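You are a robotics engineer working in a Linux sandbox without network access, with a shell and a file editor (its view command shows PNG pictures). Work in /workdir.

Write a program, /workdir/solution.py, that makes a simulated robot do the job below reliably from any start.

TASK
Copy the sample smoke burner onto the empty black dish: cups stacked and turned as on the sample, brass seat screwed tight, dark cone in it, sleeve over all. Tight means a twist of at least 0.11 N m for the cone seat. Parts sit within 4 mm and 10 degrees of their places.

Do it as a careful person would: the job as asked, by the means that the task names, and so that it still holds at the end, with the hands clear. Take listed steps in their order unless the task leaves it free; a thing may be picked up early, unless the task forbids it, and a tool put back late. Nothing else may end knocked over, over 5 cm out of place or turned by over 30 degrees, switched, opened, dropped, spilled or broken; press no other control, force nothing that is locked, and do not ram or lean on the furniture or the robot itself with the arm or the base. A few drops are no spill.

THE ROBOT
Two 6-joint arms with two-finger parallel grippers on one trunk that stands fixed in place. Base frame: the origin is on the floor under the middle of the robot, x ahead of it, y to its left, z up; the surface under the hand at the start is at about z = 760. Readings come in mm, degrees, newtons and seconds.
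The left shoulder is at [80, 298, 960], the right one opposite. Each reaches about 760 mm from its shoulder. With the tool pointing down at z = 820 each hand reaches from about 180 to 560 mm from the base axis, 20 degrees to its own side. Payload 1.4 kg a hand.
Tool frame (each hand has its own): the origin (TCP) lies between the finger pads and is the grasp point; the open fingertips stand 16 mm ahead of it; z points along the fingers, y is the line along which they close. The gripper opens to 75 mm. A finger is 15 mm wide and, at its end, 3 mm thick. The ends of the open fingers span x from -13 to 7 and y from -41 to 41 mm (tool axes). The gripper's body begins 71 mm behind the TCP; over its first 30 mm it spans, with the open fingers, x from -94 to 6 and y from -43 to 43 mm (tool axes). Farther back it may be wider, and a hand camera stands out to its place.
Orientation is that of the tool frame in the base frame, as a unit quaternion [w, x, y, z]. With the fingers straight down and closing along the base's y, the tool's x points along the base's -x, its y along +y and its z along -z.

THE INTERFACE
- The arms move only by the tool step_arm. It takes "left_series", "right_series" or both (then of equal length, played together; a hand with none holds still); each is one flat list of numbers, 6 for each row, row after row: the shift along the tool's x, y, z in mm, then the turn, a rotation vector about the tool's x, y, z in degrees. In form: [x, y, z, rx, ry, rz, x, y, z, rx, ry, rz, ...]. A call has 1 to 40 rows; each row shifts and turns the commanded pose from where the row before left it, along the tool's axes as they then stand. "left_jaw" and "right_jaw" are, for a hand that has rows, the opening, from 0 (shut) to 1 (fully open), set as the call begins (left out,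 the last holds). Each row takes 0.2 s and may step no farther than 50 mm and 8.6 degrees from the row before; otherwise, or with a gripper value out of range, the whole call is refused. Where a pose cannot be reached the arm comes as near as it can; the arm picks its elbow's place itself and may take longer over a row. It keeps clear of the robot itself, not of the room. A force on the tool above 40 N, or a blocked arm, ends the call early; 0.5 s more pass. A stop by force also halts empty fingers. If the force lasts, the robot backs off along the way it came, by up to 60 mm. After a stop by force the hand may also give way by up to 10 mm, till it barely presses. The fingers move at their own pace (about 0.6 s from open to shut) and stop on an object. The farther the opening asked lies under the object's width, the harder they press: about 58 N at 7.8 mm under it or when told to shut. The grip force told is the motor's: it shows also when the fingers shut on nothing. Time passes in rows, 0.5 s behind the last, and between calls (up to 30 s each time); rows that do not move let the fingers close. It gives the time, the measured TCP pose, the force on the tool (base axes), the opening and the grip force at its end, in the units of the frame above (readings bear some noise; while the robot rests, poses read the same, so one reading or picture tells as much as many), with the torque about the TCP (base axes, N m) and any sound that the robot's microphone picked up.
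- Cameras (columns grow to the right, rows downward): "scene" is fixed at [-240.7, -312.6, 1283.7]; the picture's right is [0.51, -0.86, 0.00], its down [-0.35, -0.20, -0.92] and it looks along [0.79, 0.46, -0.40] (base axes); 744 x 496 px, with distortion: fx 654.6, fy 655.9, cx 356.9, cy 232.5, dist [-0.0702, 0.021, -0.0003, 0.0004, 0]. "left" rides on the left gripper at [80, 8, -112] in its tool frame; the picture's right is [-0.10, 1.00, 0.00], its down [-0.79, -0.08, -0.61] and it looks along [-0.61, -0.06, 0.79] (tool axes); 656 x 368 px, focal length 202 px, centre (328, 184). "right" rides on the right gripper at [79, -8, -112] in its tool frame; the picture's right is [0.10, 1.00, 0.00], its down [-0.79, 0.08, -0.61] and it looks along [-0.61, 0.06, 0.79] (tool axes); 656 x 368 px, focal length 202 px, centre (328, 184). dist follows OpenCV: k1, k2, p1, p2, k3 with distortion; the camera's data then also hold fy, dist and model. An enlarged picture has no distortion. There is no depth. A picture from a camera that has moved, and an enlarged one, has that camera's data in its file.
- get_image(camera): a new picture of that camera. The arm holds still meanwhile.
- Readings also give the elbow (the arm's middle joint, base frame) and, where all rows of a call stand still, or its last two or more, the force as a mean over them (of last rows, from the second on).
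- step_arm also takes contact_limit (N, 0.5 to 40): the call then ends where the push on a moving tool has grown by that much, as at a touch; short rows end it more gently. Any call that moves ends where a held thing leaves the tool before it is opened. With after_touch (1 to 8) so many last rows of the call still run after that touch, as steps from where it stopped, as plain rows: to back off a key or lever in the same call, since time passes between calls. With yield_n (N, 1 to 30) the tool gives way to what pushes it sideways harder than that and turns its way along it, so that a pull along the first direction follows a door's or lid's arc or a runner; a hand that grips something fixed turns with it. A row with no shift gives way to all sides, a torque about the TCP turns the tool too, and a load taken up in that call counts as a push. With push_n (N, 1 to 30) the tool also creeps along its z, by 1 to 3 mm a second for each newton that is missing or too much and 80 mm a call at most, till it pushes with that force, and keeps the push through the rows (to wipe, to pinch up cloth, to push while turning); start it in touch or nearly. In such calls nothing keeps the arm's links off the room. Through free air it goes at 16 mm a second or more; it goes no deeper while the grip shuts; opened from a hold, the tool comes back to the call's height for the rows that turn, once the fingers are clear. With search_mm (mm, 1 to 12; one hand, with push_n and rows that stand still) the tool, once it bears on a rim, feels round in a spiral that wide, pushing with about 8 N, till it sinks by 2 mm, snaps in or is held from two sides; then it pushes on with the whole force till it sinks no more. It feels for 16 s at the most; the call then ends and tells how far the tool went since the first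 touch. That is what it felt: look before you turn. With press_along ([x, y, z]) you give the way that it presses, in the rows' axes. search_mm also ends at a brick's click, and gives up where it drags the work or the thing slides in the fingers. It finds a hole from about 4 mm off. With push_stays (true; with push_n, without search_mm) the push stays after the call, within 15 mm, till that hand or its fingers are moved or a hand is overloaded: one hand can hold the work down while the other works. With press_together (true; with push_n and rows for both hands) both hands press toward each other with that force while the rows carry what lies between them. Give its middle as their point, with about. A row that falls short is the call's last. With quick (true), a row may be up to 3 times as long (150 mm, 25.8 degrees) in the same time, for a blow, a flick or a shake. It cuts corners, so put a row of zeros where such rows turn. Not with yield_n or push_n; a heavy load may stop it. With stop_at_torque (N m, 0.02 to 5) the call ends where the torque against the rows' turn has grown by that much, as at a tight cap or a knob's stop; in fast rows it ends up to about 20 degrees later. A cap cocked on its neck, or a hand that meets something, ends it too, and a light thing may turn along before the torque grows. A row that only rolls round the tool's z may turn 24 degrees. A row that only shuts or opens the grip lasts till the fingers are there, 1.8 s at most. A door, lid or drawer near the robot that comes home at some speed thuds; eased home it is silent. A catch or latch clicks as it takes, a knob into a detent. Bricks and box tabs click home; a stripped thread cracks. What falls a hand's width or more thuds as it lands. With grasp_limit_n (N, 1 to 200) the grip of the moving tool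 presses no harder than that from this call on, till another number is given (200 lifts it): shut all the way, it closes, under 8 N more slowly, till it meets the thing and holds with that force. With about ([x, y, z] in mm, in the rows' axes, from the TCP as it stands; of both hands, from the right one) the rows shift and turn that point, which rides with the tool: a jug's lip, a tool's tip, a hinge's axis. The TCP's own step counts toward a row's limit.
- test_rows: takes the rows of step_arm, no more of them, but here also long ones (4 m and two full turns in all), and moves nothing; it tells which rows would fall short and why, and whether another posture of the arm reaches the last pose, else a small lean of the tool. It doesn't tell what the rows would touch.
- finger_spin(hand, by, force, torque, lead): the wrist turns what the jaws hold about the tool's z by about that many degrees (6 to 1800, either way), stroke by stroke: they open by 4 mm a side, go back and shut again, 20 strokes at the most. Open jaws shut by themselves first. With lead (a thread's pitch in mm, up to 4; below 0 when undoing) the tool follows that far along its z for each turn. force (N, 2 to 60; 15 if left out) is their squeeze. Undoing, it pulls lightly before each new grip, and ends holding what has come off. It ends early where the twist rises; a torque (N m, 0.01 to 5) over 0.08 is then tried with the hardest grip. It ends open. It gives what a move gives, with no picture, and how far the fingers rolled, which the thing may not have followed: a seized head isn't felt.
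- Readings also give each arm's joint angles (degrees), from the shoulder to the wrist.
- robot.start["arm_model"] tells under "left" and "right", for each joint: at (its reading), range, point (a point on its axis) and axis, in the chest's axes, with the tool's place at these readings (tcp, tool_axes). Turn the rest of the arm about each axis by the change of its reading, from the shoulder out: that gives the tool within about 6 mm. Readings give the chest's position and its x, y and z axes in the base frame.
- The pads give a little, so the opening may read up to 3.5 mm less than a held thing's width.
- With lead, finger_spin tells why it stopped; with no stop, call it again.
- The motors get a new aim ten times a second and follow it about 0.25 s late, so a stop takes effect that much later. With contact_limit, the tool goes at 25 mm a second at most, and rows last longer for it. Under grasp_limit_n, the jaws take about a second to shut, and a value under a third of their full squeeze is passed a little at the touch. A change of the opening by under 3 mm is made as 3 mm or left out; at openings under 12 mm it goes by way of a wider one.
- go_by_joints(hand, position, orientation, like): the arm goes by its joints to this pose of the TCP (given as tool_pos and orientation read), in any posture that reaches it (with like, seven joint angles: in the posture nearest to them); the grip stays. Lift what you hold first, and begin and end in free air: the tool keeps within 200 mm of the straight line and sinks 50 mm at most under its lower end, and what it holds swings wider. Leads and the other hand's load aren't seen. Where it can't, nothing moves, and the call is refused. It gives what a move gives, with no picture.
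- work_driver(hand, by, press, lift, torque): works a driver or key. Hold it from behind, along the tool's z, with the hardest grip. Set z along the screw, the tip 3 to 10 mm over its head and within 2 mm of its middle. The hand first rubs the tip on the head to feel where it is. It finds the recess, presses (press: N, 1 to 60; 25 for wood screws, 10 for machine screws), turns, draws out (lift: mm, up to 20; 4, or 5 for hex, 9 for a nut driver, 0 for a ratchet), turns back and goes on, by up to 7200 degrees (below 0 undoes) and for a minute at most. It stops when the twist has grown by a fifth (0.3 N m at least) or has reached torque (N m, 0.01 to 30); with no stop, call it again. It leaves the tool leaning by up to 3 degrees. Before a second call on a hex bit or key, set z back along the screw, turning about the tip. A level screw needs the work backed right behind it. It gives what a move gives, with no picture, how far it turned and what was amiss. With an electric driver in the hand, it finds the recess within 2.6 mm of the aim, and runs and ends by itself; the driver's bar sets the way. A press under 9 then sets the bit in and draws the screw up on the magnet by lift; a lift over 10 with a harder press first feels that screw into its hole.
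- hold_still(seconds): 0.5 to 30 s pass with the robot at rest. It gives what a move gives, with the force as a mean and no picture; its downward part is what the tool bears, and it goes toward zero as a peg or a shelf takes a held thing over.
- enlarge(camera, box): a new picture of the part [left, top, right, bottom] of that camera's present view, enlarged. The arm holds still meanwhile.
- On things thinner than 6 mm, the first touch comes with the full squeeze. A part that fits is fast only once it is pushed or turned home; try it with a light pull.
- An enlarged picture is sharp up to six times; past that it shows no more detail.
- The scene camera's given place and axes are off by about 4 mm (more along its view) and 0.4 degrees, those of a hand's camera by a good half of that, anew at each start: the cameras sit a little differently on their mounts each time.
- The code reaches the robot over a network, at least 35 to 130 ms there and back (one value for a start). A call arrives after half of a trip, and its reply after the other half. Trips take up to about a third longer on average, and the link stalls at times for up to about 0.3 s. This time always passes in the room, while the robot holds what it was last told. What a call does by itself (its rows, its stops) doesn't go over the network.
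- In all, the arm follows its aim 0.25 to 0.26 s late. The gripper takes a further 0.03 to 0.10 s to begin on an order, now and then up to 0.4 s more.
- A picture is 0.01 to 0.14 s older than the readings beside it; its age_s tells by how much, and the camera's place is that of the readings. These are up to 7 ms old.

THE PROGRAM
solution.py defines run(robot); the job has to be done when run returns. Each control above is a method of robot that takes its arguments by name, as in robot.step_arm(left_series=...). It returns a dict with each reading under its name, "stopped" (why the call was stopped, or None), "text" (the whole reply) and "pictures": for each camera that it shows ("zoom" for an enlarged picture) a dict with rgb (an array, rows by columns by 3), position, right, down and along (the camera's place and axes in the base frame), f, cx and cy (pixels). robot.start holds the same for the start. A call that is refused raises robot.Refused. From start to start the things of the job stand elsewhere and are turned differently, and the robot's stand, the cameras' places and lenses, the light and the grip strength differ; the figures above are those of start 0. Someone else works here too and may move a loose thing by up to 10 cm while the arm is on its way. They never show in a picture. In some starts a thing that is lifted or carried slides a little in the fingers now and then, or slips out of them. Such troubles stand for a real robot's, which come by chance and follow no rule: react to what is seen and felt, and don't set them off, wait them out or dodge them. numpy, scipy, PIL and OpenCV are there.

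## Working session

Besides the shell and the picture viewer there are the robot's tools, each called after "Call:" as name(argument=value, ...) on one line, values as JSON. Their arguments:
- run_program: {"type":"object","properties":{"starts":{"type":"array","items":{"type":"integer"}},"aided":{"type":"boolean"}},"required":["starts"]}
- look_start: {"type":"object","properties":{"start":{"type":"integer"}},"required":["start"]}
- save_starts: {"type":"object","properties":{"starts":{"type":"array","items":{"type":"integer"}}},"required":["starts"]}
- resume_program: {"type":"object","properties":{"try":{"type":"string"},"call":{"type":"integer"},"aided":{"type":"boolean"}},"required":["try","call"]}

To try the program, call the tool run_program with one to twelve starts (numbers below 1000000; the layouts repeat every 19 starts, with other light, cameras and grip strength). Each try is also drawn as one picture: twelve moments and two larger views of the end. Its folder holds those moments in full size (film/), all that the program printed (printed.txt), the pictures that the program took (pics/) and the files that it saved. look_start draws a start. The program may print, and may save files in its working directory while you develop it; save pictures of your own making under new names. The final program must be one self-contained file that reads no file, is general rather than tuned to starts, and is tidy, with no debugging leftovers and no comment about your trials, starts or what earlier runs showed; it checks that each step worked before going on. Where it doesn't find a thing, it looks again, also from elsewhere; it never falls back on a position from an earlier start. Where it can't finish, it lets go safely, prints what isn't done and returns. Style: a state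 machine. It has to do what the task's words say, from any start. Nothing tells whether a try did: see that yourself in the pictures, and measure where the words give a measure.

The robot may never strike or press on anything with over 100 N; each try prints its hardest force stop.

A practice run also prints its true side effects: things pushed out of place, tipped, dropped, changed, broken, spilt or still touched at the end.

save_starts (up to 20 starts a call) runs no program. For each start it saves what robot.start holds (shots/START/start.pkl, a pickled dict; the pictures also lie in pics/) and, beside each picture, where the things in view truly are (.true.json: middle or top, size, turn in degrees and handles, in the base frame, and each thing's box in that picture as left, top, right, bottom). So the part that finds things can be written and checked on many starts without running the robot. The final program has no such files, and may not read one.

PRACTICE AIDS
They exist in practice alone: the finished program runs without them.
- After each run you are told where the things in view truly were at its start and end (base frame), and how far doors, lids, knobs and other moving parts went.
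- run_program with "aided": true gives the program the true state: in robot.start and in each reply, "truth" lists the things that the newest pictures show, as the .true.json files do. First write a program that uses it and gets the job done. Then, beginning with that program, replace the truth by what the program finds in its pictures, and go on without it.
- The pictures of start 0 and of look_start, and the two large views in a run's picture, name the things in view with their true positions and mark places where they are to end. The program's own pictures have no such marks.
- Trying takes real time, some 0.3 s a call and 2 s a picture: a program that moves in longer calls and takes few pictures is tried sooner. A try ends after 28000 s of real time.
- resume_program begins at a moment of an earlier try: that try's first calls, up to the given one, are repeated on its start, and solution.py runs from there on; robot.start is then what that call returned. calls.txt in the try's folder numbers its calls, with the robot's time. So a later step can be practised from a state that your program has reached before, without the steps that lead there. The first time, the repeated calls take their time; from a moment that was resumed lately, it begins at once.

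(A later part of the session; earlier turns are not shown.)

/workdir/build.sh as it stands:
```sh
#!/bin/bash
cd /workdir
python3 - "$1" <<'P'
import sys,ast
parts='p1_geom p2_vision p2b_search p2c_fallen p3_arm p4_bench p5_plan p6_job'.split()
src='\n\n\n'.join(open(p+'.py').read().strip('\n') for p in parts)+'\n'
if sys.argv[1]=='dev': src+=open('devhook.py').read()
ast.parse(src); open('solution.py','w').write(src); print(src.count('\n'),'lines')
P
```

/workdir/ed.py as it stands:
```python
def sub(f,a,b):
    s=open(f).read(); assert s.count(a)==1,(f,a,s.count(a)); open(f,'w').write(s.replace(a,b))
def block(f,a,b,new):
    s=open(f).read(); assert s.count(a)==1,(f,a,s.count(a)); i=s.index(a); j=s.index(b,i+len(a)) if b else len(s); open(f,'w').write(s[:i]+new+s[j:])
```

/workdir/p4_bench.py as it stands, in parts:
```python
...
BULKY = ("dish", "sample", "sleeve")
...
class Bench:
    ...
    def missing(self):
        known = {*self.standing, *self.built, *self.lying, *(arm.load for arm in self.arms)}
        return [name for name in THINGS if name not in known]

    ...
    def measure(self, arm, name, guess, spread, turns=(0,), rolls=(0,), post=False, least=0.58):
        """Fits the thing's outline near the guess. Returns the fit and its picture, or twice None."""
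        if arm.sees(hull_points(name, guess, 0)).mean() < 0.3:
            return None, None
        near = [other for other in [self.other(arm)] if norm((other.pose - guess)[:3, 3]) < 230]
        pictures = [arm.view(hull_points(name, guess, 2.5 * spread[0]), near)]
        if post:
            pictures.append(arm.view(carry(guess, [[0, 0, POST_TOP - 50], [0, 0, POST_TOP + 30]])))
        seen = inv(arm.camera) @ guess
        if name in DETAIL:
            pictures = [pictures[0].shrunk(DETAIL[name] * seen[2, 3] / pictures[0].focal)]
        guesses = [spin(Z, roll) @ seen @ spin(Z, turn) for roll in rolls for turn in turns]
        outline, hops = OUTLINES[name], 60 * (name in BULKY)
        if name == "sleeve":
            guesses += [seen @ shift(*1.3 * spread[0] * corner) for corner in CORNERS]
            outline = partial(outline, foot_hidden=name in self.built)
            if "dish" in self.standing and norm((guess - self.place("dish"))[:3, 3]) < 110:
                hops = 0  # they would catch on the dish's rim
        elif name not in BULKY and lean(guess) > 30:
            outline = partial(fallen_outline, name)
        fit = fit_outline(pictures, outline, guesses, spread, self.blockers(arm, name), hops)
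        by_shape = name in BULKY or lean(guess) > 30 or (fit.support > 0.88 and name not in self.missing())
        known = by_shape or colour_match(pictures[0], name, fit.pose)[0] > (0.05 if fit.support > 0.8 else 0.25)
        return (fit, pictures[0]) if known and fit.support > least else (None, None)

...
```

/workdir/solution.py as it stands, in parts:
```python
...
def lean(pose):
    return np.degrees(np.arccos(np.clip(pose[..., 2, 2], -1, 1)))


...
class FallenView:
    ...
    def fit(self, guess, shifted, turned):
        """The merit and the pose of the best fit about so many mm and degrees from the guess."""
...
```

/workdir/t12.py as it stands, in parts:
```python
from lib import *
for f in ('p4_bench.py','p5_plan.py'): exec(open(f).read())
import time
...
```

```bash
cd /workdir && cat p6_job.py
```

```text
# ---------------------------------------------------------------------------------------------------
# The job: a state machine in which each state returns the next one
# ---------------------------------------------------------------------------------------------------

MOST_STATES, MOST_SETBACKS, MOST_REPEATS = 300, 30, 4
PITCH = 0.85         # of the seat's thread
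THREAD_START = 95.0  # the height at which the seat rests on the stud before it is turned
FREE_TURN = 1550.0   # so far the seat surely turns before it meets the cups
MOST_TURN = 4500.0
TIGHT = 0.16         # N m beyond the joints' friction; the job asks for 0.11
PRESS = 9.0          # N on the seat, so that the dish does not turn along


class Job:
    def __init__(self, robot):
        self.robot = robot
        self.bench = Bench(robot)
        self.planner = Planner(self.bench)
        self.design = None     # the sample's cups from the bottom up, each with the heading of its leaf
        self.unchecked = None  # the part that was put on last and the arm that did it, until it is seen to sit well
        self.unsure = False    # whether the held part has to be set down, as it is not seen how it is held
        self.misplaced = None  # where that part was seen instead, and the grip to take it with
        self.goal = None       # the held part's target, turned to suit the hand
        self.stroke = None
        self.turned, self.idle_twists, self.press, self.tight = 0.0, [], PRESS, False
        self.setbacks = Counter()

    def run(self):
        state = self.begin
        for _ in range(MOST_STATES):
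            try:
                state = state()
            except (Setback, self.robot.Refused, np.linalg.LinAlgError) as setback:
                print(f"{state.__name__}: {setback}")
                self.setbacks[str(setback)] += 1
                if sum(self.setbacks.values()) > MOST_SETBACKS or self.setbacks[str(setback)] > MOST_REPEATS:
                    break
                state = self.recover
            if state is None:
                return
        self.give_up()

    # What comes next

    @property
    def holder(self):
        return next((arm for arm in self.bench.arms if arm.load), None)

    def parts_left(self):
        cups = [name for name, _ in self.design] if self.design else list(LEAVES)
        return [name for name in (*cups, "seat", "cone", "sleeve") if name not in self.bench.built]

    def target(self, name):
        """Where the part belongs, in the dish's frame."""
        if name not in LEAVES:
            return shift(z={"seat": STACK_TOP, "cone": STACK_TOP + SEAT_FLOOR, "sleeve": DISH_FLOOR}[name])
        names, headings = zip(*self.design)
        level, lowest = names.index(name), self.bench.built.get(names[0])
        turn = headings[0] - heading(self.bench.place("dish")) if lowest is None else heading(lowest)
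        return shift(z=BOSS_TOP + level * HUB_HEIGHT) @ spin(Z, 90 * round(turn / 90) + headings[level] - headings[0])

    def take_stock(self):
        if "dish" in self.bench.standing and not all(map(self.bench.calibration.count, self.bench.arms)):
            return self.calibrate
        if self.unsure and self.holder and "dish" in self.bench.standing:
            return self.set_aside
        if self.bench.missing():
            return self.search
        if self.design is None:
            return self.read_sample
        if self.bench.home is None:
            return self.read_dish
        if self.holder:
            return self.deliver
        if self.unchecked:
            return self.check_part
        if self.bench.lying:
            return self.pick_up
        if "seat" in self.bench.built and not self.tight:
            return self.screw
        return self.fetch if self.parts_left() else self.finish

    # Finding the things

    def begin(self):
        for arm in self.bench.arms:
            x, y, z = arm.pose[:3, 3]
            if z < LOOKOUT_HEIGHT - 10:
                arm.rise(LOOKOUT_HEIGHT - 40 - z, 20)
                arm.follow(arm.straight(tool_pose([min(x, 300), y, LOOKOUT_HEIGHT], 0, 10)))
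            arm.open(FULL_GAP)
        return self.survey

    def survey(self):
        """Finds the things, and from the sight of them learns the errors of the arms' joints."""
        bench = self.bench
        for arm in bench.arms:
            for _ in bench.lookouts(arm):
                if arm.mount is arm.told_mount:
                    arm.find_mount()
                known = [name for name in THINGS if name in bench.standing and name not in DETAIL]
                if bench.calibration.count(arm) == 0:
                    bench.search(arm, ["dish"])
                    known = known[1:]
                if bench.calibration.count(arm):
                    for name in known:
                        bench.sight(arm, name, slack=8.0)
                    bench.search(arm, bench.missing())
        return self.take_stock

    def calibrate(self):
        """An arm whose camera has not yet found the dish looks at it from nearer by."""
        bench = self.bench
        arm, dish = min(bench.arms, key=bench.calibration.count), bench.place("dish")
        for turn in (0, 30, -30, 55, -55):
            if bench.calibration.count(arm) < 3:
                bench.search(bench.go_look(dish[:3, 3] + [0, 0, 40], 300, turn, 15, arm), ["dish"])
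        if bench.calibration.count(arm) == 0:
            raise Setback(f"the {arm.hand} hand's camera does not find the dish")
        return self.take_stock

    def search(self):
        """Looks for what is missing: where it last was, then all over the table, then where the fixed camera hints."""
        bench = self.bench
        for name in [name for name in bench.missing() if name in bench.lost]:
            finders = [bench.find_standing] + [bench.find_fallen] * (name not in BULKY and "dish" in bench.standing)
            for find in reversed(finders) if name in bench.dropped else finders:
                with suppress(NoWay):
                    if name in bench.missing():
                        find(name)
        for arm in bench.arms:
            for _ in bench.lookouts(arm) if bench.missing() else ():
                for tile in arm.tiles():
                    if bench.missing():
                        bench.search(arm, bench.missing(), tile)
                if not bench.missing():
                    break
        if bench.missing():
            for arm in bench.arms:
                bench.park(arm)
            for name, point in bench.scene_hints(bench.missing()):
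                with suppress(NoWay):
                    if name in bench.missing():
                        bench.search(bench.go_look(point, 330), [name])
        if bench.missing():
            bench.strictness = max(0.85 * bench.strictness, 0.6)
            raise Setback("cannot find the " + ", the ".join(bench.missing()))
        return self.take_stock

    def read_sample(self):
        """Reads, from several sides, at which level each of the sample's leaves sits and where it points."""
        bench, names = self.bench, list(LEAVES)
        x, y = bench.place("dish")[:2, 3]
        bench.back_row = [(x + BACK_ROW + 1000, y - 40, 1000, BACK_ROW_TOP)]
        levels = range(len(names))
        matches = np.zeros((len(levels), len(names), len(ALL_ROUND)))
        for views, (turn, tilt) in enumerate([(-40, 20), (0, 30), (30, 20), (65, 10), (0, 5), (-70, 10)], 1):
            arm = bench.go_look(bench.place("sample")[:3, 3] + [0, 0, 70], 290, turn, tilt)
            bench.confirm(arm, "sample", 6.0)
            sample = shift(*bench.place("sample")[:3, 3])
            picture = arm.view(carry(sample, np.concatenate([ring(50, z, 12)[:, 0] for z in (BOSS_TOP, STACK_TOP)])))
            seen = inv(arm.camera) @ sample
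            column = [(seen, HUB_RADIUS + 1, 0, STACK_TOP), (seen, SEAT_RADIUS + 1, STACK_TOP, SLEEVE_HEIGHT)]
            matches += [[leaf_matches(picture, name, seen @ shift(z=BOSS_TOP + level * HUB_HEIGHT), ALL_ROUND, column)
                         for name in names] for level in levels]
            (second, _), (best, order) = sorted((matches[levels, order].max(-1).sum() / views, order)
                                                for order in itertools.permutations(levels))[-2:]
            headings, leads = np.transpose([peak_direction(ALL_ROUND, row / views) for row in matches[levels, order]])
            square = np.degrees(np.angle(np.exp(4j * np.radians(headings)).sum())) / 4
            clear = min(best - second, 2 * leads.min()) * np.sqrt(views) > 0.5
            if views > 2 and clear and np.abs(wrap(headings - square, 90)).max() < 20:
                self.design = [(names[index], square + 90 * round((leaf - square) / 90))
                               for index, leaf in zip(order, headings)]
                bench.put(arm, "sample", sample @ spin(Z, square))
                return self.take_stock
        raise Setback("cannot make out the sample's cups")

    def read_dish(self):
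        """Reads how the dish is turned: from its square post, or from the leaves once it bears cups."""
        bench, headings = self.bench, []
        for turn, preferred in zip((0, 0, 35, -35, -20, 20), itertools.cycle(bench.arms)):
            arm = bench.go_look(bench.place("dish")[:3, 3] + [0, 0, 55], 230, turn, 25, preferred)
            bench.confirm(arm, "dish", 6.0, post=not bench.built)
            if bench.built and not bench.read_leaves(arm):
                continue
            dish = bench.place("dish")
            if any(abs(wrap(heading(dish) - earlier)) < 4 for earlier in headings):
                bench.home = dish
                return self.take_stock
            headings.append(heading(dish))
        raise Setback("cannot make out how the dish is turned")

    # Taking a part and bringing it over

    def fetch(self):
        bench, name = self.bench, self.parts_left()[0]
        handling, planned = HANDLING[name], bench.place(name)
        arm, hold = self.planner.choose_grip(name, self.target(name))
        if arm is None:
            return self.look_closer
        blind = behind_stand(shift(z=handling.hover) @ planned @ hold @ arm.mount, planned[:3, 3])
        if blind:
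            bench.confirm(bench.go_look(planned[:3, 3], 230, 0, 0, arm), name)
        bench.park(bench.other(arm))
        bench.travel(arm, shift(z=handling.hover + 30) @ planned @ hold, opening=handling.opening + 6)
        if not blind:
            bench.confirm(arm, name)
        moved = to_step(inv(planned) @ bench.place(name))
        if norm(moved[:2]) > 12 or abs(moved[5]) > 15:
            raise Setback(f"the {name} has been moved")
        arm.reach(shift(z=handling.hover) @ bench.place(name) @ hold, 1.5, 10, opening=handling.opening)
        if name != "sleeve" and not blind:
            bench.confirm(arm, name, 3.0)
        self.grasp(arm, name, bench.place(name), hold)
        arm.rise(25)
        self.mind_load(arm)
        return self.deliver

    def look_closer(self):
        """The next part stands too tight for the usual margins, so it and its neighbours are measured anew."""
        bench, name = self.bench, self.parts_left()[0]
        with suppress(NoWay):
            arm = bench.go_look(bench.place(name)[:3, 3], 300, 0, 0)
            for other in {"dish", "sleeve"} & set(bench.standing):
                bench.sight(arm, other)
            bench.confirm(arm, name)
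            self.planner.least_room = max(self.planner.least_room - 3, -1.5)
            if self.planner.choose_grip(name, self.target(name))[0] is not None:
                return self.fetch
        bench.lose(name, bench.place(name))
        raise Setback(f"no hand can get at the {name}")

    def pick_up(self):
        """Takes a part that has fallen over or into the dish, to set it down on its foot or nearer to that."""
        bench, (name, place) = self.bench, next(iter(self.bench.lying.items()))
        bench.lose(name, place, dropped=True)
        arm, hold = self.planner.choose_righting(name, place)
        bench.park(bench.other(arm))
        bench.travel(arm, shift(z=60) @ place @ hold, opening=HANDLING[name].opening - SNUG)
        for height in (40, 22):
            arm.reach(shift(z=height) @ place @ hold, 1.5, 8)
            fit, _ = bench.measure(arm, name, place, [3, 3, 3, 2, 2, 2], least=0.5)
            if fit is not None:
                place = shift(*carry(arm.camera @ fit.pose - place, [middle_of(name)])[0]) @ place
        self.grasp(arm, name, place, inv(place) @ shift(z=-2) @ place @ hold)
        self.unsure = True
        arm.rise(45)
        return self.set_aside

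    def grasp(self, arm, name, place, hold):
        handling = HANDLING[name]
        arm.reach(place @ hold, 1.5 if name == "sleeve" else 0.9, 5)
        arm.shut(handling.force)
        if not -3.5 < arm.gap - handling.width < (7 if name == "cone" else 3.5):
            self.let_go(arm, handling.opening)
            raise Setback(f"the fingers missed the {name}")
        self.bench.lose(name, place)
        self.bench.dropped.pop(name, None)
        arm.take(name, place)
        arm.press(-SLEEVE_WEIGHT * (name == "sleeve"))

    @staticmethod
    def holds(arm):
        return arm.gap > 0.4 * HANDLING[arm.load].width

    def mind_load(self, arm):
        """Makes sure that the part is still held and, if the hand's own camera can see it, measures how."""
        if not self.holds(arm):
            raise Setback(f"the {arm.load} is no longer in the fingers")
        in_view = arm.load != "sleeve" and not behind_stand(arm.camera, arm.load_pose[:3, 3])
        if in_view and not self.bench.check_load(arm) and not self.unsure:
            self.unsure = True
            raise Setback(f"cannot see how the {arm.load} is held")

    def deliver(self):
        name = self.holder.load
        self.goal = self.planner.choose_turn(self.holder, self.target(name))
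        if self.goal is None:
            return self.set_aside
        return {"seat": self.start_seat, "cone": self.set_cone, "sleeve": self.lower_sleeve}.get(name, self.stack_cup)

    def set_aside(self):
        """Sets the held part down where, and turned so that, a new grip can bring it to its place."""
        bench, arm = self.bench, self.holder
        name = arm.load
        spot = self.planner.choose_spot(arm, self.target(name))
        bench.park(bench.other(arm))
        bench.travel(arm, shift(z=25) @ spot @ inv(arm.held))
        if not self.unsure:
            self.mind_load(arm)
        arm.reach(shift(z=20 if self.unsure else 8) @ spot @ inv(arm.held), 1.5, 5)
        arm.press(0.0)
        arm.lower(spot[2, 3] - 3, spot[:2, 3], 6)
        if name != "sleeve" and (self.unsure or lean(spot) > 2):
            bench.lose(name, arm.load_pose, dropped=True)
        else:
            bench.put(arm, name, shift(*arm.load_pose[:2, 3], TABLE) @ spin(Z, heading(arm.load_pose)))
        self.let_go(arm, HANDLING[name].opening, HANDLING[name].hover + 30)
< truncated lines 299-308 >
...hift(z=height - self.goal[2, 3]) @ self.goal @ inv(arm.held)

    def miss(self, arm, height):
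        """The step by which the held part is off that pose."""
        return to_step(inv(self.above(arm, height) @ arm.held) @ arm.load_pose)

    def hover(self, arm, locate):
        """Brings the held part just over its place, judging both in the same pictures."""
        bench, entry = self.bench, HANDLING[arm.load].entry
        bench.travel(arm, self.above(arm, entry + 12))
        for attempt in range(8):
            self.mind_load(arm)
            locate()
            if bench.home is None:
                raise Setback("the dish has been moved")
            miss = self.miss(arm, entry)
            if max(norm(miss[:2]) / 2, miss[2] / 7, norm(miss[3:5]), abs(miss[5]) / 1.5) < 1 + 0.15 * attempt:
                return
            arm.reach(self.above(arm, entry + 2), 1.3, 4)
        raise Setback(f"the {arm.load} does not come to rest over its place")

    def lower_on_post(self, arm, height):
        """Brings the held cup or seat over the post and down it. Returns how far it stays above the height."""
        bench = self.bench
        bench.park(bench.other(arm))
        self.hover(arm, lambda: bench.confirm(arm, "dish", post=True))
        (*centre, foot), free = bench.place("dish")[:3, 3], (arm.aim, arm.load_pose)
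        lack = arm.lower(foot + max(height, POST_SHOULDER - 4), centre, 3)
        if lack < 3 and height < POST_SHOULDER:
            for force in (4.0, 7.0):
                arm.slacken(*free)
                lack = arm.lower(foot + height, force=force)
                if lack < 3:
                    break
        if lack > 3:
            arm.slacken(*free)
        return lack

    def post_watch(self, arm, height, distance):
        """Brings the free hand's camera to where it sees, from the side, the held part go to its place."""
        bench, watcher = self.bench, self.bench.other(arm)
        point = bench.place("dish")[:3, 3] + [0, 0, height]
        bench.park(watcher)
        descent = [self.above(arm, z) for z in np.linspace(HANDLING[arm.load].entry + 12, self.goal[2, 3], 3)]
        way = np.concatenate([[arm.pose], bench.route(arm, descent[0])[::4], descent])
        side = wrap(heading(descent[0] @ FINGERS_DOWN) + 90 - watcher.azimuth(point), 180)
        pose = bench.viewpoint(watcher, point, distance, np.clip(side, -30, 30), 25, way)
        if pose is not None:
            bench.travel(watcher, pose, opening=FULL_GAP)
        return pose is not None

    def check_part(self):
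        """Looks at the part that was put on last. If it sits badly it is taken again; if it is gone, searched for."""
        bench, (name, arm) = self.bench, self.unchecked
        found = bench.inspect(bench.other(arm) if name == "sleeve" else arm, name)
        for turn in (0, 40, -40):
            if found is None:
                eye = bench.go_look(bench.place(name)[:3, 3] + [0, 0, 40], 380 if name == "sleeve" else 230, turn, 20)
                bench.confirm(eye, "dish", 6.0)
                found = bench.inspect(eye, name)
        self.unchecked = None
        if found is None:
            bench.lose(name, bench.place(name), dropped=True)
            raise Setback(f"the {name} is not on the dish")
        off = to_step(inv(bench.place(name)) @ found)
        sits = norm(off[:2]) < 3.2 and -5 < off[2] < 3 and norm(off[3:5]) < 8 and abs(off[5]) < 30
        if sits or name == "seat":
            return self.take_stock
        self.unchecked, self.misplaced = (name, arm), (found, spin(Z, -off[5]) @ inv(arm.held))
        return self.retake

    def retake(self):
        """Takes the part that sits badly off the dish again, with the grip that put it there."""
        (name, arm), (place, hold) = self.unchecked, self.misplaced
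        self.bench.travel(arm, shift(z=HANDLING[name].hover + 15) @ place @ hold, opening=HANDLING[name].opening)
        self.grasp(arm, name, place, hold)
        self.unchecked = None
        raise Setback(f"the {name} did not sit well")

    def leave(self, arm, opening, height):
        """Lets go of the part in its place."""
        self.bench.built[arm.load], self.unchecked = self.goal, (arm.load, arm)
        self.planner.least_room = ROOM
        self.let_go(arm, opening, height)
        return self.check_part

    # The cups

    def stack_cup(self):
        arm, height = self.holder, self.goal[2, 3]
        if self.lower_on_post(arm, height) > 3:
            self.bench.home = None
            raise Setback(f"the {arm.load} does not slide down the post")
        return self.leave(arm, HANDLING[arm.load].opening - 4, POST_TOP - height - 2)

    # The seat

    def start_seat(self):
        """Sets the seat on the stud and gives it a first stroke."""
        bench, arm = self.bench, self.holder
        self.lower_on_post(arm, THREAD_START)
        self.mind_load(arm)
        height = (arm.load_pose - bench.place("dish"))[2, 3]
        if height > THREAD_START + 1.2 or norm((arm.load_pose - bench.place("dish"))[:2, 3]) > 2:
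            raise Setback("the seat does not go onto the stud")
        turn = self.planner.room_to_turn(arm)
        bench.built["seat"], arm.load = shift(z=height), None
        self.turned, self.stroke, self.tight = turn, None, False
        arm.follow(arm.circle(arm.load_aim, -turn, 0, 6), still=1)
        arm.open(HANDLING["seat"].opening)
        return self.screw

    def grasp_seat(self, arm, yaw, tilt, force):
        """Takes hold of the seat on the post; if the open fingers are still around it, they swing round it."""
        bench, handling = self.bench, HANDLING["seat"]

        def hold(yaws=yaw, tilts=tilt):
            return shift(*bench.place("seat")[:3, 3]) @ grip(handling.height, yaws, tilts)

        def locate():
            if not bench.locate_seat(arm):
                self.unchecked = ("seat", arm)
                raise Setback("the seat is not seen on the post")

        bench.park(bench.other(arm))
        if norm((arm.pose @ shift(z=PAD) - hold() @ shift(z=PAD))[:3, 3]) < 12:
            forward_yaw = arm.azimuth(hold()[:3, 3])
            now = heading(arm.pose @ FINGERS_DOWN)
            turn = wrap(yaw - forward_yaw) - wrap(now - forward_yaw)
            lean_now = 180 - lean(arm.pose)
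            shares = eased(int((abs(turn) + abs(tilt - lean_now)) / 5.2) + 2)
            arm.follow(hold(now + turn * shares, lean_now + (tilt - lean_now) * shares), still=1)
        else:
            bench.travel(arm, shift(z=35) @ hold(), opening=handling.opening)
            locate()
            arm.reach(hold(), 2.0, 6)
        locate()
        arm.settle(hold(), 1.0, 3)
        arm.shut(force)
        if abs(arm.gap - handling.width) > 3:
            self.let_go(arm, handling.opening)
            raise Setback("the fingers missed the seat")
        arm.held = arm.centred(bench.place("seat"))

    def screw(self):
        """One stroke. Near the end of the thread the hand presses the dish down and feels for the twist to rise."""
        bench = self.bench
        self.stroke = self.stroke or self.planner.choose_stroke()
        arm, tilt, yaw, turn = self.stroke
        if self.turned > MOST_TURN:
            raise Setback("the seat does not get tight")
        self.grasp_seat(arm, yaw, tilt, 58 if self.turned > FREE_TURN else 20)
        if self.turned <= FREE_TURN and bench.home is not None and bench.read_leaves(arm):
            if wrap(heading(bench.home) - heading(bench.place("dish"))) > 20:
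                self.turned = FREE_TURN + 1
                arm.shut(58)
        near_end, start = self.turned > FREE_TURN, heading(arm.pose @ FINGERS_DOWN)
        arm.press(self.press if near_end else 0.7 * PRESS)
        if near_end:
            stop = arm.play(arm.readings_for(arm.circle(arm.load_aim, -turn, 0, 5)), still=2, stop_at_torque=0.12)
        else:
            stop = arm.play(arm.readings_for(arm.circle(arm.load_aim, -turn)), still=2)
        turned = wrap(start - heading(arm.pose @ FINGERS_DOWN))
        self.turned += turned
        bench.built["seat"] = shift(z=max(STACK_TOP, bench.built["seat"][2, 3] - PITCH * turned / 360))
        if stop and near_end:
            return self.tighten
        if not stop:
            self.idle_twists.append(arm.twist)
        self.release_seat(arm)
        return self.screw

    @staticmethod
    def release_seat(arm):
        """Lets go while still bearing down a little, so that the hand does not lift the dish."""
        arm.press(min(arm.push, 2.0))
        arm.open(HANDLING["seat"].opening)
        arm.press(0.0)

    def tighten(self):
        """Twists on by small steps until the twist, less the joints' friction, stays above what is asked."""
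        arm = self.stroke[0]
        idle, twists = np.median(self.idle_twists or [0.08]), []
        arm.press(self.press)
        for _ in range(12):
            arm.follow(arm.circle(arm.load_aim, -1.5), still=3)
            twists.append(arm.twist - idle)
            tight = len(twists) > 2 and min(twists[-2:]) > TIGHT
            if tight:
                break
        slack = wrap(heading(arm.pose @ FINGERS_DOWN) - heading(arm.true_pose(arm.aim) @ FINGERS_DOWN))
        arm.follow(arm.circle(arm.load_aim, slack), still=1)
        self.release_seat(arm)
        print("twist on the seat (N m):", *(f"{twist:.2f}" for twist in twists))
        if not tight:
            self.press = min(self.press + 2 * (max(twists) > TIGHT / 2), 2 * PRESS)
            self.turned += 90
            return self.screw
        arm.rise(30)
        return self.check_seat

    def check_seat(self):
        bench, arm = self.bench, self.stroke[0]
        bench.confirm(arm, "dish")
        if not bench.locate_seat(arm) or bench.built["seat"][2, 3] > STACK_TOP + 2:
            raise Setback("the seat is not seen down on the cups")
        bench.built["seat"], self.tight = self.target("seat"), True
        bench.read_leaves(arm)
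        return self.take_stock

    # The cone

    def set_cone(self):
        bench, arm = self.bench, self.holder

        def locate():
            bench.confirm(arm, "dish")
            found = bench.cross_bearings(arm, arm.load_pose, 2.0)
            if found is None:
                raise Setback("the cone is not seen over the seat")
            arm.held = inv(arm.pose) @ shift(*(found - arm.load_pose)[:3, 3]) @ arm.load_pose

        self.post_watch(arm, STACK_TOP + SEAT_HEIGHT, 230)
        self.hover(arm, locate)
        *centre, floor = (bench.place("dish") @ self.goal)[:3, 3]
        if arm.lower(floor + 2.5, centre, 3) > 0.5:
            raise Setback("the cone does not go into the seat")
        return self.leave(arm, HANDLING["cone"].opening, 30)

    # The sleeve

    def watch_sleeve(self, arm):
        """Measures, with the other hand's camera, how the sleeve hangs in the fingers."""
        watcher = self.bench.other(arm)
        self.mind_load(arm)
        for doubt, least in (1, 0.58), (3, 0.58), (0.5, 0.42):
            spread = doubt * np.array([4, 4, 4, 2, 2, 0.1])
            fit, _ = self.bench.measure(watcher, "sleeve", arm.load_pose, spread, least=least)
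            if fit is not None:
                arm.held = inv(arm.pose) @ watcher.camera @ fit.pose
                return
        self.unsure = True
        raise Setback("cannot see how the sleeve is held")

    def lower_sleeve(self):
        """Lowers the sleeve in stages, centring it more finely the nearer it comes to the lowest leaf and the rim."""
        bench, arm = self.bench, self.holder
        entry = HANDLING["sleeve"].entry
        if not self.post_watch(arm, 100, 340):
            self.unsure = True
            raise Setback("the free hand cannot get a view of the dish")
        bench.travel(arm, self.above(arm, entry + 12))
        bench.confirm(bench.other(arm), "dish", 6.0)
        if bench.home is None:
            raise Setback("the dish has been moved")
        self.watch_sleeve(arm)
        for height, room in ((entry + 6, 4), (STACK_TOP, 3), (58, 2), (35, 1.2), (23, 1.4), (13, 1.2)):
            for attempt in range(7):
                arm.reach(self.above(arm, height), room, 8)
                self.watch_sleeve(arm)
                miss = self.miss(arm, height)
                if miss[2] > 6 and attempt > 0:
                    raise Setback("the sleeve does not go down")
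                if max(norm(miss[:2]), norm(miss[3:5])) < room * (1 + 0.25 * attempt) and miss[2] < 6:
                    break
        arm.press(0.0)
        *centre, floor = (bench.place("dish") @ self.goal)[:3, 3]
        if arm.lower(floor, centre, 3) > 4:
            raise Setback("the sleeve does not go down")
        return self.leave(arm, HANDLING["sleeve"].opening - 6, 50)

    # Setbacks and endings

    def recover(self):
        """After a setback: finds out what the hands still hold, and draws a held part straight up off the dish."""
        bench, self.stroke = self.bench, None
        for arm in bench.arms:
            arm.play([], still=2)
            name = arm.load
            at_dish = name and "dish" in bench.standing and norm((arm.load_pose - bench.place("dish"))[:2, 3]) < 25
            if name and not self.holds(arm):
                arm.load, self.unsure = None, False
                bench.lose(name, arm.load_pose, dropped=True)
                if at_dish and self.goal is not None:
                    bench.built[name] = shift(z=THREAD_START) if name == "seat" else self.goal
                    self.unchecked = (name, arm)
            if arm.load is None and arm.opening == 0:
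                arm.press(min(arm.push, 2.0))
                arm.open(min(arm.gap + 14, FULL_GAP))
            arm.press(-SLEEVE_WEIGHT * (arm.load == "sleeve"))
            if arm.load and at_dish:
                arm.rise(max(TABLE + HANDLING[name].entry + 8 - arm.load_aim[2], 1), 5)
        return self.take_stock

    def finish(self):
        for arm in self.bench.arms:
            self.bench.park(arm)
        print("the burner is built")

    def give_up(self):
        """Sets a held part down, gets the hands clear and tells what is not done."""
        bench, failures = self.bench, (Setback, self.robot.Refused)
        with suppress(*failures):
            self.recover()
            if self.holder and "dish" in bench.standing:
                self.set_aside()
        for arm in bench.arms:
            with suppress(*failures):
                if arm.load:
                    arm.lower(TABLE)
                    self.let_go(arm, HANDLING[arm.load].opening, 60)
                bench.park(arm)
        left = [f"the {name} is not in its place" for name in self.parts_left()]
        if self.unchecked:
            left.append(f"the {self.unchecked[0]} has not been seen to sit well")
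        if not self.tight:
            left.append("the seat is not tight")
        print("not done:", "; ".join(left) or "the hands may not be clear")


def run(robot):
    Job(robot).run()
```

```bash
cd /workdir && cat p5_plan.py p2c_fallen.py
```

```text
# ---------------------------------------------------------------------------------------------------
# Choosing grips
# ---------------------------------------------------------------------------------------------------

YAWS = np.arange(0.0, 360.0, 10.0)
ROOM = 4.0  # that the hand usually keeps to other things
SNUG = 4.0  # for a fallen part the fingers open less by this much


@dataclass(frozen=True)
class Handling:
    width: float     # between the pads
    opening: float
    force: float
    height: float    # of the pads above the thing's foot
    hover: float     # how far above the grip the fingers are still clear of the thing
    entry: float     # how far above the table its foot passes on the way to its place
    tilts: tuple = (0, 12, 20, 28, 36, 43)


HANDLING = {"seat": Handling(28.5, 44, 30, 13, 14, POST_TOP + 5),
            "cone": Handling(11, 30, 8, 17, 22, STACK_TOP + SEAT_HEIGHT + 5),
            "sleeve": Handling(5, 26, 58, SLEEVE_HEIGHT - 22, 38, STACK_TOP + SEAT_FLOOR + CONE_HEIGHT + 12,
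                               (20, 28, 36, 44, 52)),
            **{name: Handling(21.5, 36, 25, 20.5, 14, POST_TOP + 5) for name in LEAVES}}


def grip(height, yaw, tilt):
    """The tool's pose, in a thing's frame, with the pads on the thing's axis."""
    return spin(Z, yaw) @ shift(z=height) @ tool_pose(np.zeros(3), 0, tilt) @ shift(z=-PAD)


def grips(name):
    """The ways to hold a thing (kinds by yaws), and how much each is liked."""
    handling = HANDLING[name]
    tilts = np.array(handling.tilts, float)[:, None]
    if name == "sleeve":
        pinches = [spin(Z, YAWS) @ shift(9, side * (SLEEVE_RADIUS - SLEEVE_WALL)) @ grip(handling.height, 0, tilts)
                   for side in (1, -1)]
        return np.concatenate(pinches), np.tile(-0.4 * (tilts - 20), (2, len(YAWS)))
    beside_leaf = (np.abs(wrap(YAWS, 180)) < 25) * (name in LEAVES)
    return grip(handling.height - 3.5 * beside_leaf, YAWS, tilts), 3.0 * beside_leaf - 0.3 * np.abs(tilts - 20)


def room_to_leaf(name, place, poses):
    """How far the fingers stay from a cup's leaf while they come straight down to the poses and shut."""
    handling, (x, radius, z0, z1), rooms = HANDLING[name], solids(name)[1], []
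    for gap, height in (handling.width, 0), *((handling.opening - SNUG, z) for z in range(0, 41, 8)):
        hand = body_spheres(gap)
        centres = carry(inv(place) @ shift(z=height) @ poses, hand[:, :3]) - [x, 0, (z0 + z1) / 2]
        apart = np.maximum([norm(centres[..., :2], axis=-1) - radius, np.abs(centres[..., 2]) - (z1 - z0) / 2], 0)
        rooms.append((np.hypot(*apart) - hand[:, 3]).min(1))
    return np.min(rooms, 0)


def worth(value, least, enough):
    return np.minimum(value, enough) - (100 + 5 * (least - value)) * (value < least)


def through_stroke(merits, turn):
    """For each yaw, the least merit on a clockwise stroke that starts there."""
    return np.min([np.roll(merits, steps, -1) for steps in range(int(turn / YAWS[1]) + 1)], 0)


class Planner:
    """Rates tool poses by the room that they leave the joints and the hand; below 0 they cannot be used."""

    def __init__(self, bench):
        self.bench = bench
        self.least_room = ROOM

    def merits(self, arm, name, poses, rise, but, load=None, more=(), wider=6.0, least_room=None):
        way = np.array([shift(z=share * rise) @ poses for share in (0, 0.5, 1)])
        joints, obstacles = arm.joints_for(way), [*self.bench.obstacles((name, *but)), *more]
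        room = arm.clearance(way, obstacles, HANDLING[name].opening + wider, load).min(0)
        spots = poses[..., :2, 3]
        awkward = (100 * (spots[..., 1] * arm.side < -240) + 0.03 * np.abs(joints[0, ..., 5])
                   + 0.01 * norm(spots - arm.base[:2], axis=-1))
        least_room = self.least_room if least_room is None else least_room
        return 25 + worth(joint_margin(joints).min(0), 3, 15) + worth(room, least_room, 18) - awkward

    def taking(self, arm, name, place):
        poses, liking = grips(name)
        rise = HANDLING[name].entry if name == "sleeve" else HANDLING[name].hover + 30
        blind = behind_stand(place @ poses @ arm.mount, place[:3, 3])
        return self.merits(arm, name, place @ poses, rise, ()) + liking - 6 * blind

    def putting(self, arm, name, poses, target):
        rise = HANDLING[name].entry + 12 - target[2, 3]
        merits = self.merits(arm, name, self.bench.place("dish") @ target @ poses, rise, ("dish", *self.bench.built))
        return through_stroke(merits, 60) if name == "seat" else merits

    def direct(self, name, places, target):
        """For each place, the best (merit, arm, grip) with which one hand takes the thing from there to the target."""
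        poses, best = grips(name)[0], [(-np.inf, None, None)] * len(places)
        for arm in self.bench.arms:
            putting = self.putting(arm, name, poses, target)
            putting = putting if name in LEAVES else putting.max(-1, keepdims=True)
            for index, place in enumerate(places):
                taking = self.taking(arm, name, place)
                merits = 0.8 * np.minimum(taking, putting) + 0.2 * np.maximum(taking, putting)
                if merits.max() > best[index][0]:
                    best[index] = (merits.max(), arm, poses.reshape(-1, 4, 4)[merits.argmax()])
        return best

    def choose_grip(self, name, target):
        """A grip that reaches the target if there is one, else one with which the thing can be set down elsewhere."""
        place = self.bench.place(name)
        merit, arm, pose = self.direct(name, [place], target)[0]
        if merit < 0:
            merits = np.array([self.taking(arm, name, place) for arm in self.bench.arms])
            hand, *index = np.unravel_index(merits.argmax(), merits.shape)
            merit, arm, pose = merits.max(), self.bench.arms[hand], grips(name)[0][tuple(index)]
        return (arm, pose) if merit > 0 else (None, None)

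    def choose_righting(self, name, place):
        """The arm and the grip for a fallen part that come nearest to a grip with which it can stand on its foot."""
        handling, bench = HANDLING[name], self.bench
        heights = [13, handling.height, 24, 27] if name in LEAVES else [11.5]
        heights, yaws, tilts = (a.ravel() for a in np.meshgrid(heights, YAWS, range(-180, 180, 3)))
        poses, hand = place @ grip(heights, yaws, tilts), body_spheres(handling.opening - SNUG)
        costs = (0.8 * np.abs(tilts - tilts.clip(-30, 40)) + 20 * np.abs(poses[:, 2, 1])
                 + 2 * np.maximum(heights - handling.height, 0))
        from_above = (np.abs(poses[:, 2, 1]) < 0.3) & (poses[:, 2, 2] < -0.6)
        poses, costs = poses[from_above], costs[from_above]
        lowest = (carry(poses, hand[:, :3])[..., 2] - hand[:, 3])[:, hand[:, 2] > 0].min(1)
        poses = shift(z=np.clip(bench.floor_at(place[:3, 3]) - lowest, 0, 5)) @ poses
        for room, leaf_room in (ROOM, 0), (1, -3), (-1.5, -3):
            merits = np.array([self.merits(arm, name, poses, 50, ("dish",), None, bench.hollow_dish(), -SNUG, room)
                               for arm in bench.arms])
            if name in LEAVES:
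                merits += worth(room_to_leaf(name, place, poses), leaf_room, 3)
            if merits.max() > 0:
                hand, index = np.unravel_index(np.where(merits < 0, -np.inf, merits - costs).argmax(), merits.shape)
                return bench.arms[hand], inv(place) @ poses[index]
        raise Setback(f"no hand can get at the fallen {name}")

    def choose_turn(self, arm, target):
        """The target, turned to suit the hand if the held thing is round, or None if the hand cannot get there."""
        turns = spin(Z, [0.0] if arm.load in LEAVES else YAWS)
        merits = self.putting(arm, arm.load, turns @ inv(arm.held), target)
        return target @ turns[merits.argmax()] if merits.max() > 0 else None

    def choose_spot(self, arm, target):
        """A free place for the held thing, as upright as the grip allows, from which it can best go to the target."""
        name, (x, y) = arm.load, self.bench.place("dish")[:2, 3]
        nearest = -100 if name == "sleeve" else -130
        spots = [(x + dx, y + dy) for dx in range(nearest, -20, 35) for dy in range(-210, 211, 35)]
        spots += [tuple(self.bench.lost[name][:2, 3])] * (name in self.bench.lost)
        for slant in sorted(range(-150, 151, 5), key=abs) if name != "sleeve" else [0]:
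            tipped = inv(arm.held) @ spin(Y, slant) @ arm.held
            tipped[:3, 3] = 0
            tipped[2, 3] = -underside(name, tipped) if slant else 0
            if lean(tipped @ inv(arm.held)) > 110:
                places = shift(*np.transpose(spots), TABLE)[:, None] @ spin(Z, YAWS[::2]) @ tipped
                merits = self.merits(arm, name, places @ inv(arm.held), 40, (), arm.cargo)
                if merits.max() > 0:
                    break
        else:
            raise Setback(f"there is no free place for the {name}")
        if abs(slant) > 25:  # it may fall over again, and then a hand has to come at it from its top
            points, top = places[..., :3, 3] * [1, 1, 0] + [0, 0, TABLE + 20], bearing(places[..., :3, 2])
            again = [self.merits(other, name, tool_pose(points, top + turn, tilt), 50, ())
                     for other in self.bench.arms for turn, tilt in ((180, 44), (0, -32))]
            merits += np.clip(np.max(again, 0), 0, None) * (merits > 0)
        usable = np.argwhere(merits > 0)
        if name not in LEAVES:
            usable = [(spot, turn) for spot, turn in usable if turn == merits[spot].argmax()]
        usable = sorted(map(tuple, usable), key=lambda index: -merits[index])[:120]
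        onward = self.direct(name, [upright(places[index]) for index in usable], target)
        return places[max(zip(usable, onward), key=lambda pair: merits[pair[0]] + pair[1][0])[0]]

    def room_to_turn(self, arm):
        """How far the hand can turn the held seat clockwise from where it is."""
        turns = np.arange(0.0, 151.0, 10.0)
        seat = upright(arm.load_pose)
        poses = seat @ spin(Z, -turns) @ inv(seat) @ arm.pose
        usable = self.merits(arm, "seat", poses, 10, ("dish", *self.bench.built)) > 0
        return max(40.0, turns[np.cumprod(usable).sum() - 1] * usable[0])

    def choose_stroke(self):
        """The arm, tilt, starting yaw and turn of the best stroke for screwing the seat."""
        seat, poses = shift(*self.bench.place("seat")[:3, 3]), grips("seat")
        options = []
        for arm in self.bench.arms:
            merits = self.merits(arm, "seat", seat @ poses[0], 20, ("dish", *self.bench.built)) + poses[1]
            for turn in (40, 60, 80, 100, 120):
                least = through_stroke(merits, turn)
                kind, yaw = np.unravel_index(least.argmax(), least.shape)
                options.append((least.max() + 0.25 * turn, arm, HANDLING["seat"].tilts[kind], YAWS[yaw], turn))
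        merit, *stroke = max(options, key=lambda option: option[0])
        if merit < 30:
            raise Setback("no hand has room to turn the seat")
        return stroke




# ---------------------------------------------------------------------------------------------------
# Parts that have fallen and may lie any way up
# ---------------------------------------------------------------------------------------------------

@cache
def bodies(name):
    """Points on each of the convex bodies that make up a small part."""
    if name in LEAVES:
        offset, radius = LEAVES[name]
        leaf = [(0.68 * radius, 0), (0.88 * radius, 4), (radius, LEAF_HEIGHT)]
        return [round_body([(HUB_RADIUS, 0), (HUB_RADIUS, HUB_HEIGHT)], 36), round_body(leaf, 36, offset)]
    if name == "seat":
        return [round_body([(SEAT_RADIUS, SEAT_NECK), (SEAT_RADIUS, SEAT_HEIGHT)], 36),
                round_body([(NECK_RADIUS, 0), (NECK_RADIUS, SEAT_NECK)], 36)]
    return [round_body(CONE_PROFILE, 36)]


def middle_of(name):
    return np.mean([body.mean(0) for body in bodies(name)], 0) if name != "cone" else np.array([0, 0, 12.0])


def underside(name, pose):
    """The height of a part's lowest point."""
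    return carry(pose, np.concatenate(bodies(name)))[..., 2].min(-1)


def fallen_outline(name, eye):
    """A small part's outline from any side."""
    if name == "cone":
        return cone_outline(eye)
    above = bool(eye[2] > 12)
    if name == "seat":
        face = [ring(SEAT_RADIUS, SEAT_HEIGHT, 53), ring(SEAT_INNER, SEAT_HEIGHT, 41)]
        face = face + [facing(ring(SEAT_INNER, SEAT_FLOOR, 31), eye, -0.5)] if above else face[:1] + [ring(3.2, 0, 16)]
        pieces = np.concatenate([*face, ring(SEAT_RADIUS, SEAT_NECK, 53), ring(NECK_RADIUS, 0, 33),
                                 flanks(eye, SEAT_RADIUS, SEAT_NECK, SEAT_RADIUS, SEAT_HEIGHT, 6),
                                 flanks(eye, NECK_RADIUS, 0, NECK_RADIUS, SEAT_NECK, 4)])
        recess = (pieces[:, 0, 2] == SEAT_FLOOR) & (norm(pieces[:, 0, :2], axis=1) < SEAT_INNER + 1)
        hidden = (hidden_by(pieces[:, 0], eye, SEAT_RADIUS - 0.3, SEAT_NECK + 0.3, SEAT_HEIGHT - 0.3)
                  | hidden_by(pieces[:, 0], eye, NECK_RADIUS - 0.3, 0.3, SEAT_NECK))
        return pieces[~hidden | recess & (eye[2] > 0.3 * norm(eye))]
    offset, radius = LEAVES[name]
    hub = np.concatenate([ring(HUB_RADIUS, 0, 36), ring(HUB_RADIUS, HUB_HEIGHT, 36),
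                          *(square_sides(HOLE_HALF, HUB_HEIGHT, 5) if above else square_sides(HOLE_MOUTH, 0, 6)),
                          flanks(eye, HUB_RADIUS, 0, HUB_RADIUS, HUB_HEIGHT, 12)])
    hub = hub[~hidden_by(hub[:, 0] - [offset, 0, 0], eye - [offset, 0, 0], 0.9 * radius, 0, LEAF_HEIGHT)]
    leaf = [silhouette(bodies(name)[1], eye, 30)]
    if above:
        leaf.append(facing(ring(radius, LEAF_HEIGHT, 20), eye) + [offset, 0, 0])
    return unless_behind(np.concatenate([hub, *leaf]), eye, HUB_RADIUS - 0.3, 0.3, HUB_HEIGHT - 0.3)


def tumbles(name):
    """Turns that lay a part every way up."""
    return np.array([spin(Z, yaw) @ spin(Y, tip) @ spin(Z, roll) for tip in range(0, 181, 18)
                     for yaw in np.linspace(0, 360, 1 + int(16 * np.sin(np.radians(tip))), endpoint=False)
                     for roll in (range(0, 360, 30) if name in LEAVES else [0])])


def colour_map(rgb, name, around):
    """How well each pixel fits the part's colour, unless that colour is common among the pixels around."""
    cells = np.ravel_multi_index(np.moveaxis(cv2.GaussianBlur(rgb, (0, 0), 0.7) // 16, -1, 0), (16, 16, 16))
    counts = np.bincount(cells[around], minlength=16 ** 3).reshape(16, 16, 16)
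    common = gaussian_filter(counts / (counts.sum() + 1), 0.6).ravel()[cells]
    return likeness(rgb, {"seat": "brass", "cone": "lit brown"}.get(name, name)) / (1 + (common / 0.004) ** 2)


def colour_spots(picture, camera, name, area):
    """The points in the area (two corners) at which the picture shows a patch of the part's colour and size."""
    step, size = 2.0, np.ptp(np.concatenate(bodies(name)), axis=0).mean()
    points = shift(*np.meshgrid(*(np.arange(low, high, step) for low, high in zip(*area))), TABLE + 10)[..., :3, 3]
    pixels = picture.project(carry(inv(camera), points))
    shown = picture.shows(pixels)
    colours = colour_map(picture.sample(picture.rgb, pixels), name, shown) * shown
    scores = gaussian_filter(colours, 0.25 * size / step) - gaussian_filter(colours, 0.8 * size / step)
    peaks = (scores >= cv2.dilate(scores, np.ones((21, 21)))) & (scores > 0.08)
    return points[peaks][np.argsort(-scores[peaks])]


class FallenView:
    """A picture of a part that lies near a point. Poses are in the base frame."""

    def __init__(self, picture, camera, name, point, floor):
        self.camera, self.name, self.floor = camera, name, floor
        seen = carry(inv(camera), [point])[0]
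        self.sharp, self.small = (picture.shrunk(detail * seen[2] / picture.focal) for detail in (2.8, 1.3))
        shown, centre = self.small.covered == 0, self.small.project(seen)
        pixels = np.dstack(np.indices(shown.shape)[::-1])
        reach = 0.7 * np.ptp(np.concatenate(bodies(name)), axis=0).max() * self.small.focal / seen[2]
        colours = colour_map(self.small.rgb, name, shown & (norm(pixels - centre, axis=2) > 1.1 * reach)) * shown
        for _ in range(5):
            self.patch = colours * (norm(pixels - centre, axis=2) < reach)
            centre = np.average(pixels, (0, 1), np.dstack(2 * [self.patch ** 3 + 1e-9]))
        poses, ray = tumbles(name) @ shift(*-middle_of(name)), camera[:3, :3] @ self.small.ray(centre)
        spots = camera[:3, 3] + ray * ((floor - underside(name, poses) - camera[2, 3]) / ray[2])[:, None]
        guesses = sorted(shift(*spots.T) @ poses, key=self.overlap, reverse=True)[:150]
        self.fits, axes = [], [X, Z] if name in LEAVES else [Z]
        for merit, pose in sorted((self.fit(guess, 5, 15) for guess in guesses), key=lambda fit: -fit[0]):
            if all(norm((pose - other)[:3, axes]) > 0.15 for _, other in self.fits):
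                self.fits.append((merit, pose))

    def overlap(self, pose):
        """How well the part's shape covers the patch of its colour and no more."""
        shape = Picture(self.small.rgb, self.small.focal, self.small.centre)
        for body in bodies(self.name):
            shape.cover(carry(inv(self.camera) @ pose, body))
        inside = (shape.covered > 0) & (self.small.covered == 0)
        both = self.patch[inside].sum()
        return both / (inside.sum() + self.patch.sum() - both + 1e-9)

    def fit(self, guess, shifted, turned):
        """The merit and the pose of the best fit about so many mm and degrees from the guess."""
        seen, spread = inv(self.camera) @ guess, 3 * [shifted] + 3 * [turned]
        outline = partial(fallen_outline, self.name)
        rough = refine([self.small], outline, seen, seen, spread, (), (5, 4, 3, 2))
        fit = refine([self.sharp], outline, rough.pose, seen, spread, (), (4, 3, 2, 2))
        pose = self.camera @ fit.pose
        resting = np.exp(-((underside(self.name, pose) - self.floor) / 20) ** 2)
        return fit.support * np.sqrt(self.overlap(pose)) * resting, pose


def fit_fallen(views):
    """The merit and the pose that suit several views best."""
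    poses = []
    for _, pose in (fit for view in views for fit in view.fits[:8]):
        for _ in range(3):
            poses.append(pose)
            for view in views:
                pose = view.fit(pose, 2, 4)[1]
    merits = [np.mean([view.fit(pose, 1, 0.7)[0] for view in views]) for pose in poses]
    return max(merits), poses[np.argmax(merits)]
```

```bash
cd /workdir && mkdir -p bak3 && cp p*.py bak3/ && python3 - <<'P'
from ed import *
sub('p4_bench.py','''        by_shape = name in BULKY or lean(guess) > 30 or (fit.support > 0.88 and name not in self.missing())
''','''        plain = fit.support > (0.75 if name == arm.load else 0.88) and name not in self.missing()
        by_shape = name in BULKY or lean(guess) > 30 or plain
''')
P
./build.sh && python3 lint.py; awk 'length>120' solution.py | head; grep -n "devhook\|open(\|pickle\|truth" solution.py | head; sed -n 295,312p p6_job.py
```

```text
2381 lines
unused ['__init__']
undefined set()
blank3 [] [15]
1005:    def open(self, gap):
1843:            arm.open(FULL_GAP)
2054:        arm.open(opening)
2169:        arm.open(HANDLING["seat"].opening)
2236:        arm.open(HANDLING["seat"].opening)
2348:                arm.open(min(arm.gap + 14, FULL_GAP))
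            bench.lose(name, arm.load_pose, dropped=True)
        else:
            bench.put(arm, name, shift(*arm.load_pose[:2, 3], TABLE) @ spin(Z, heading(arm.load_pose)))
        self.let_go(arm, HANDLING[name].opening, HANDLING[name].hover + 30)
        return self.take_stock

    def let_go(self, arm, opening, height=30.0):
        arm.open(opening)
        arm.load, self.unsure = None, False
        arm.rise(height)

    def above(self, arm, height):
        """The tool's pose with the held part over its place, at a height above the dish's foot."""
        return self.bench.place("dish") @ shift(z=height - self.goal[2, 3]) @ self.goal @ inv(arm.held)

    def miss(self, arm, height):
        """The step by which the held part is off that pose."""
        return to_step(inv(self.above(arm, height) @ arm.held) @ arm.load_pose)
```

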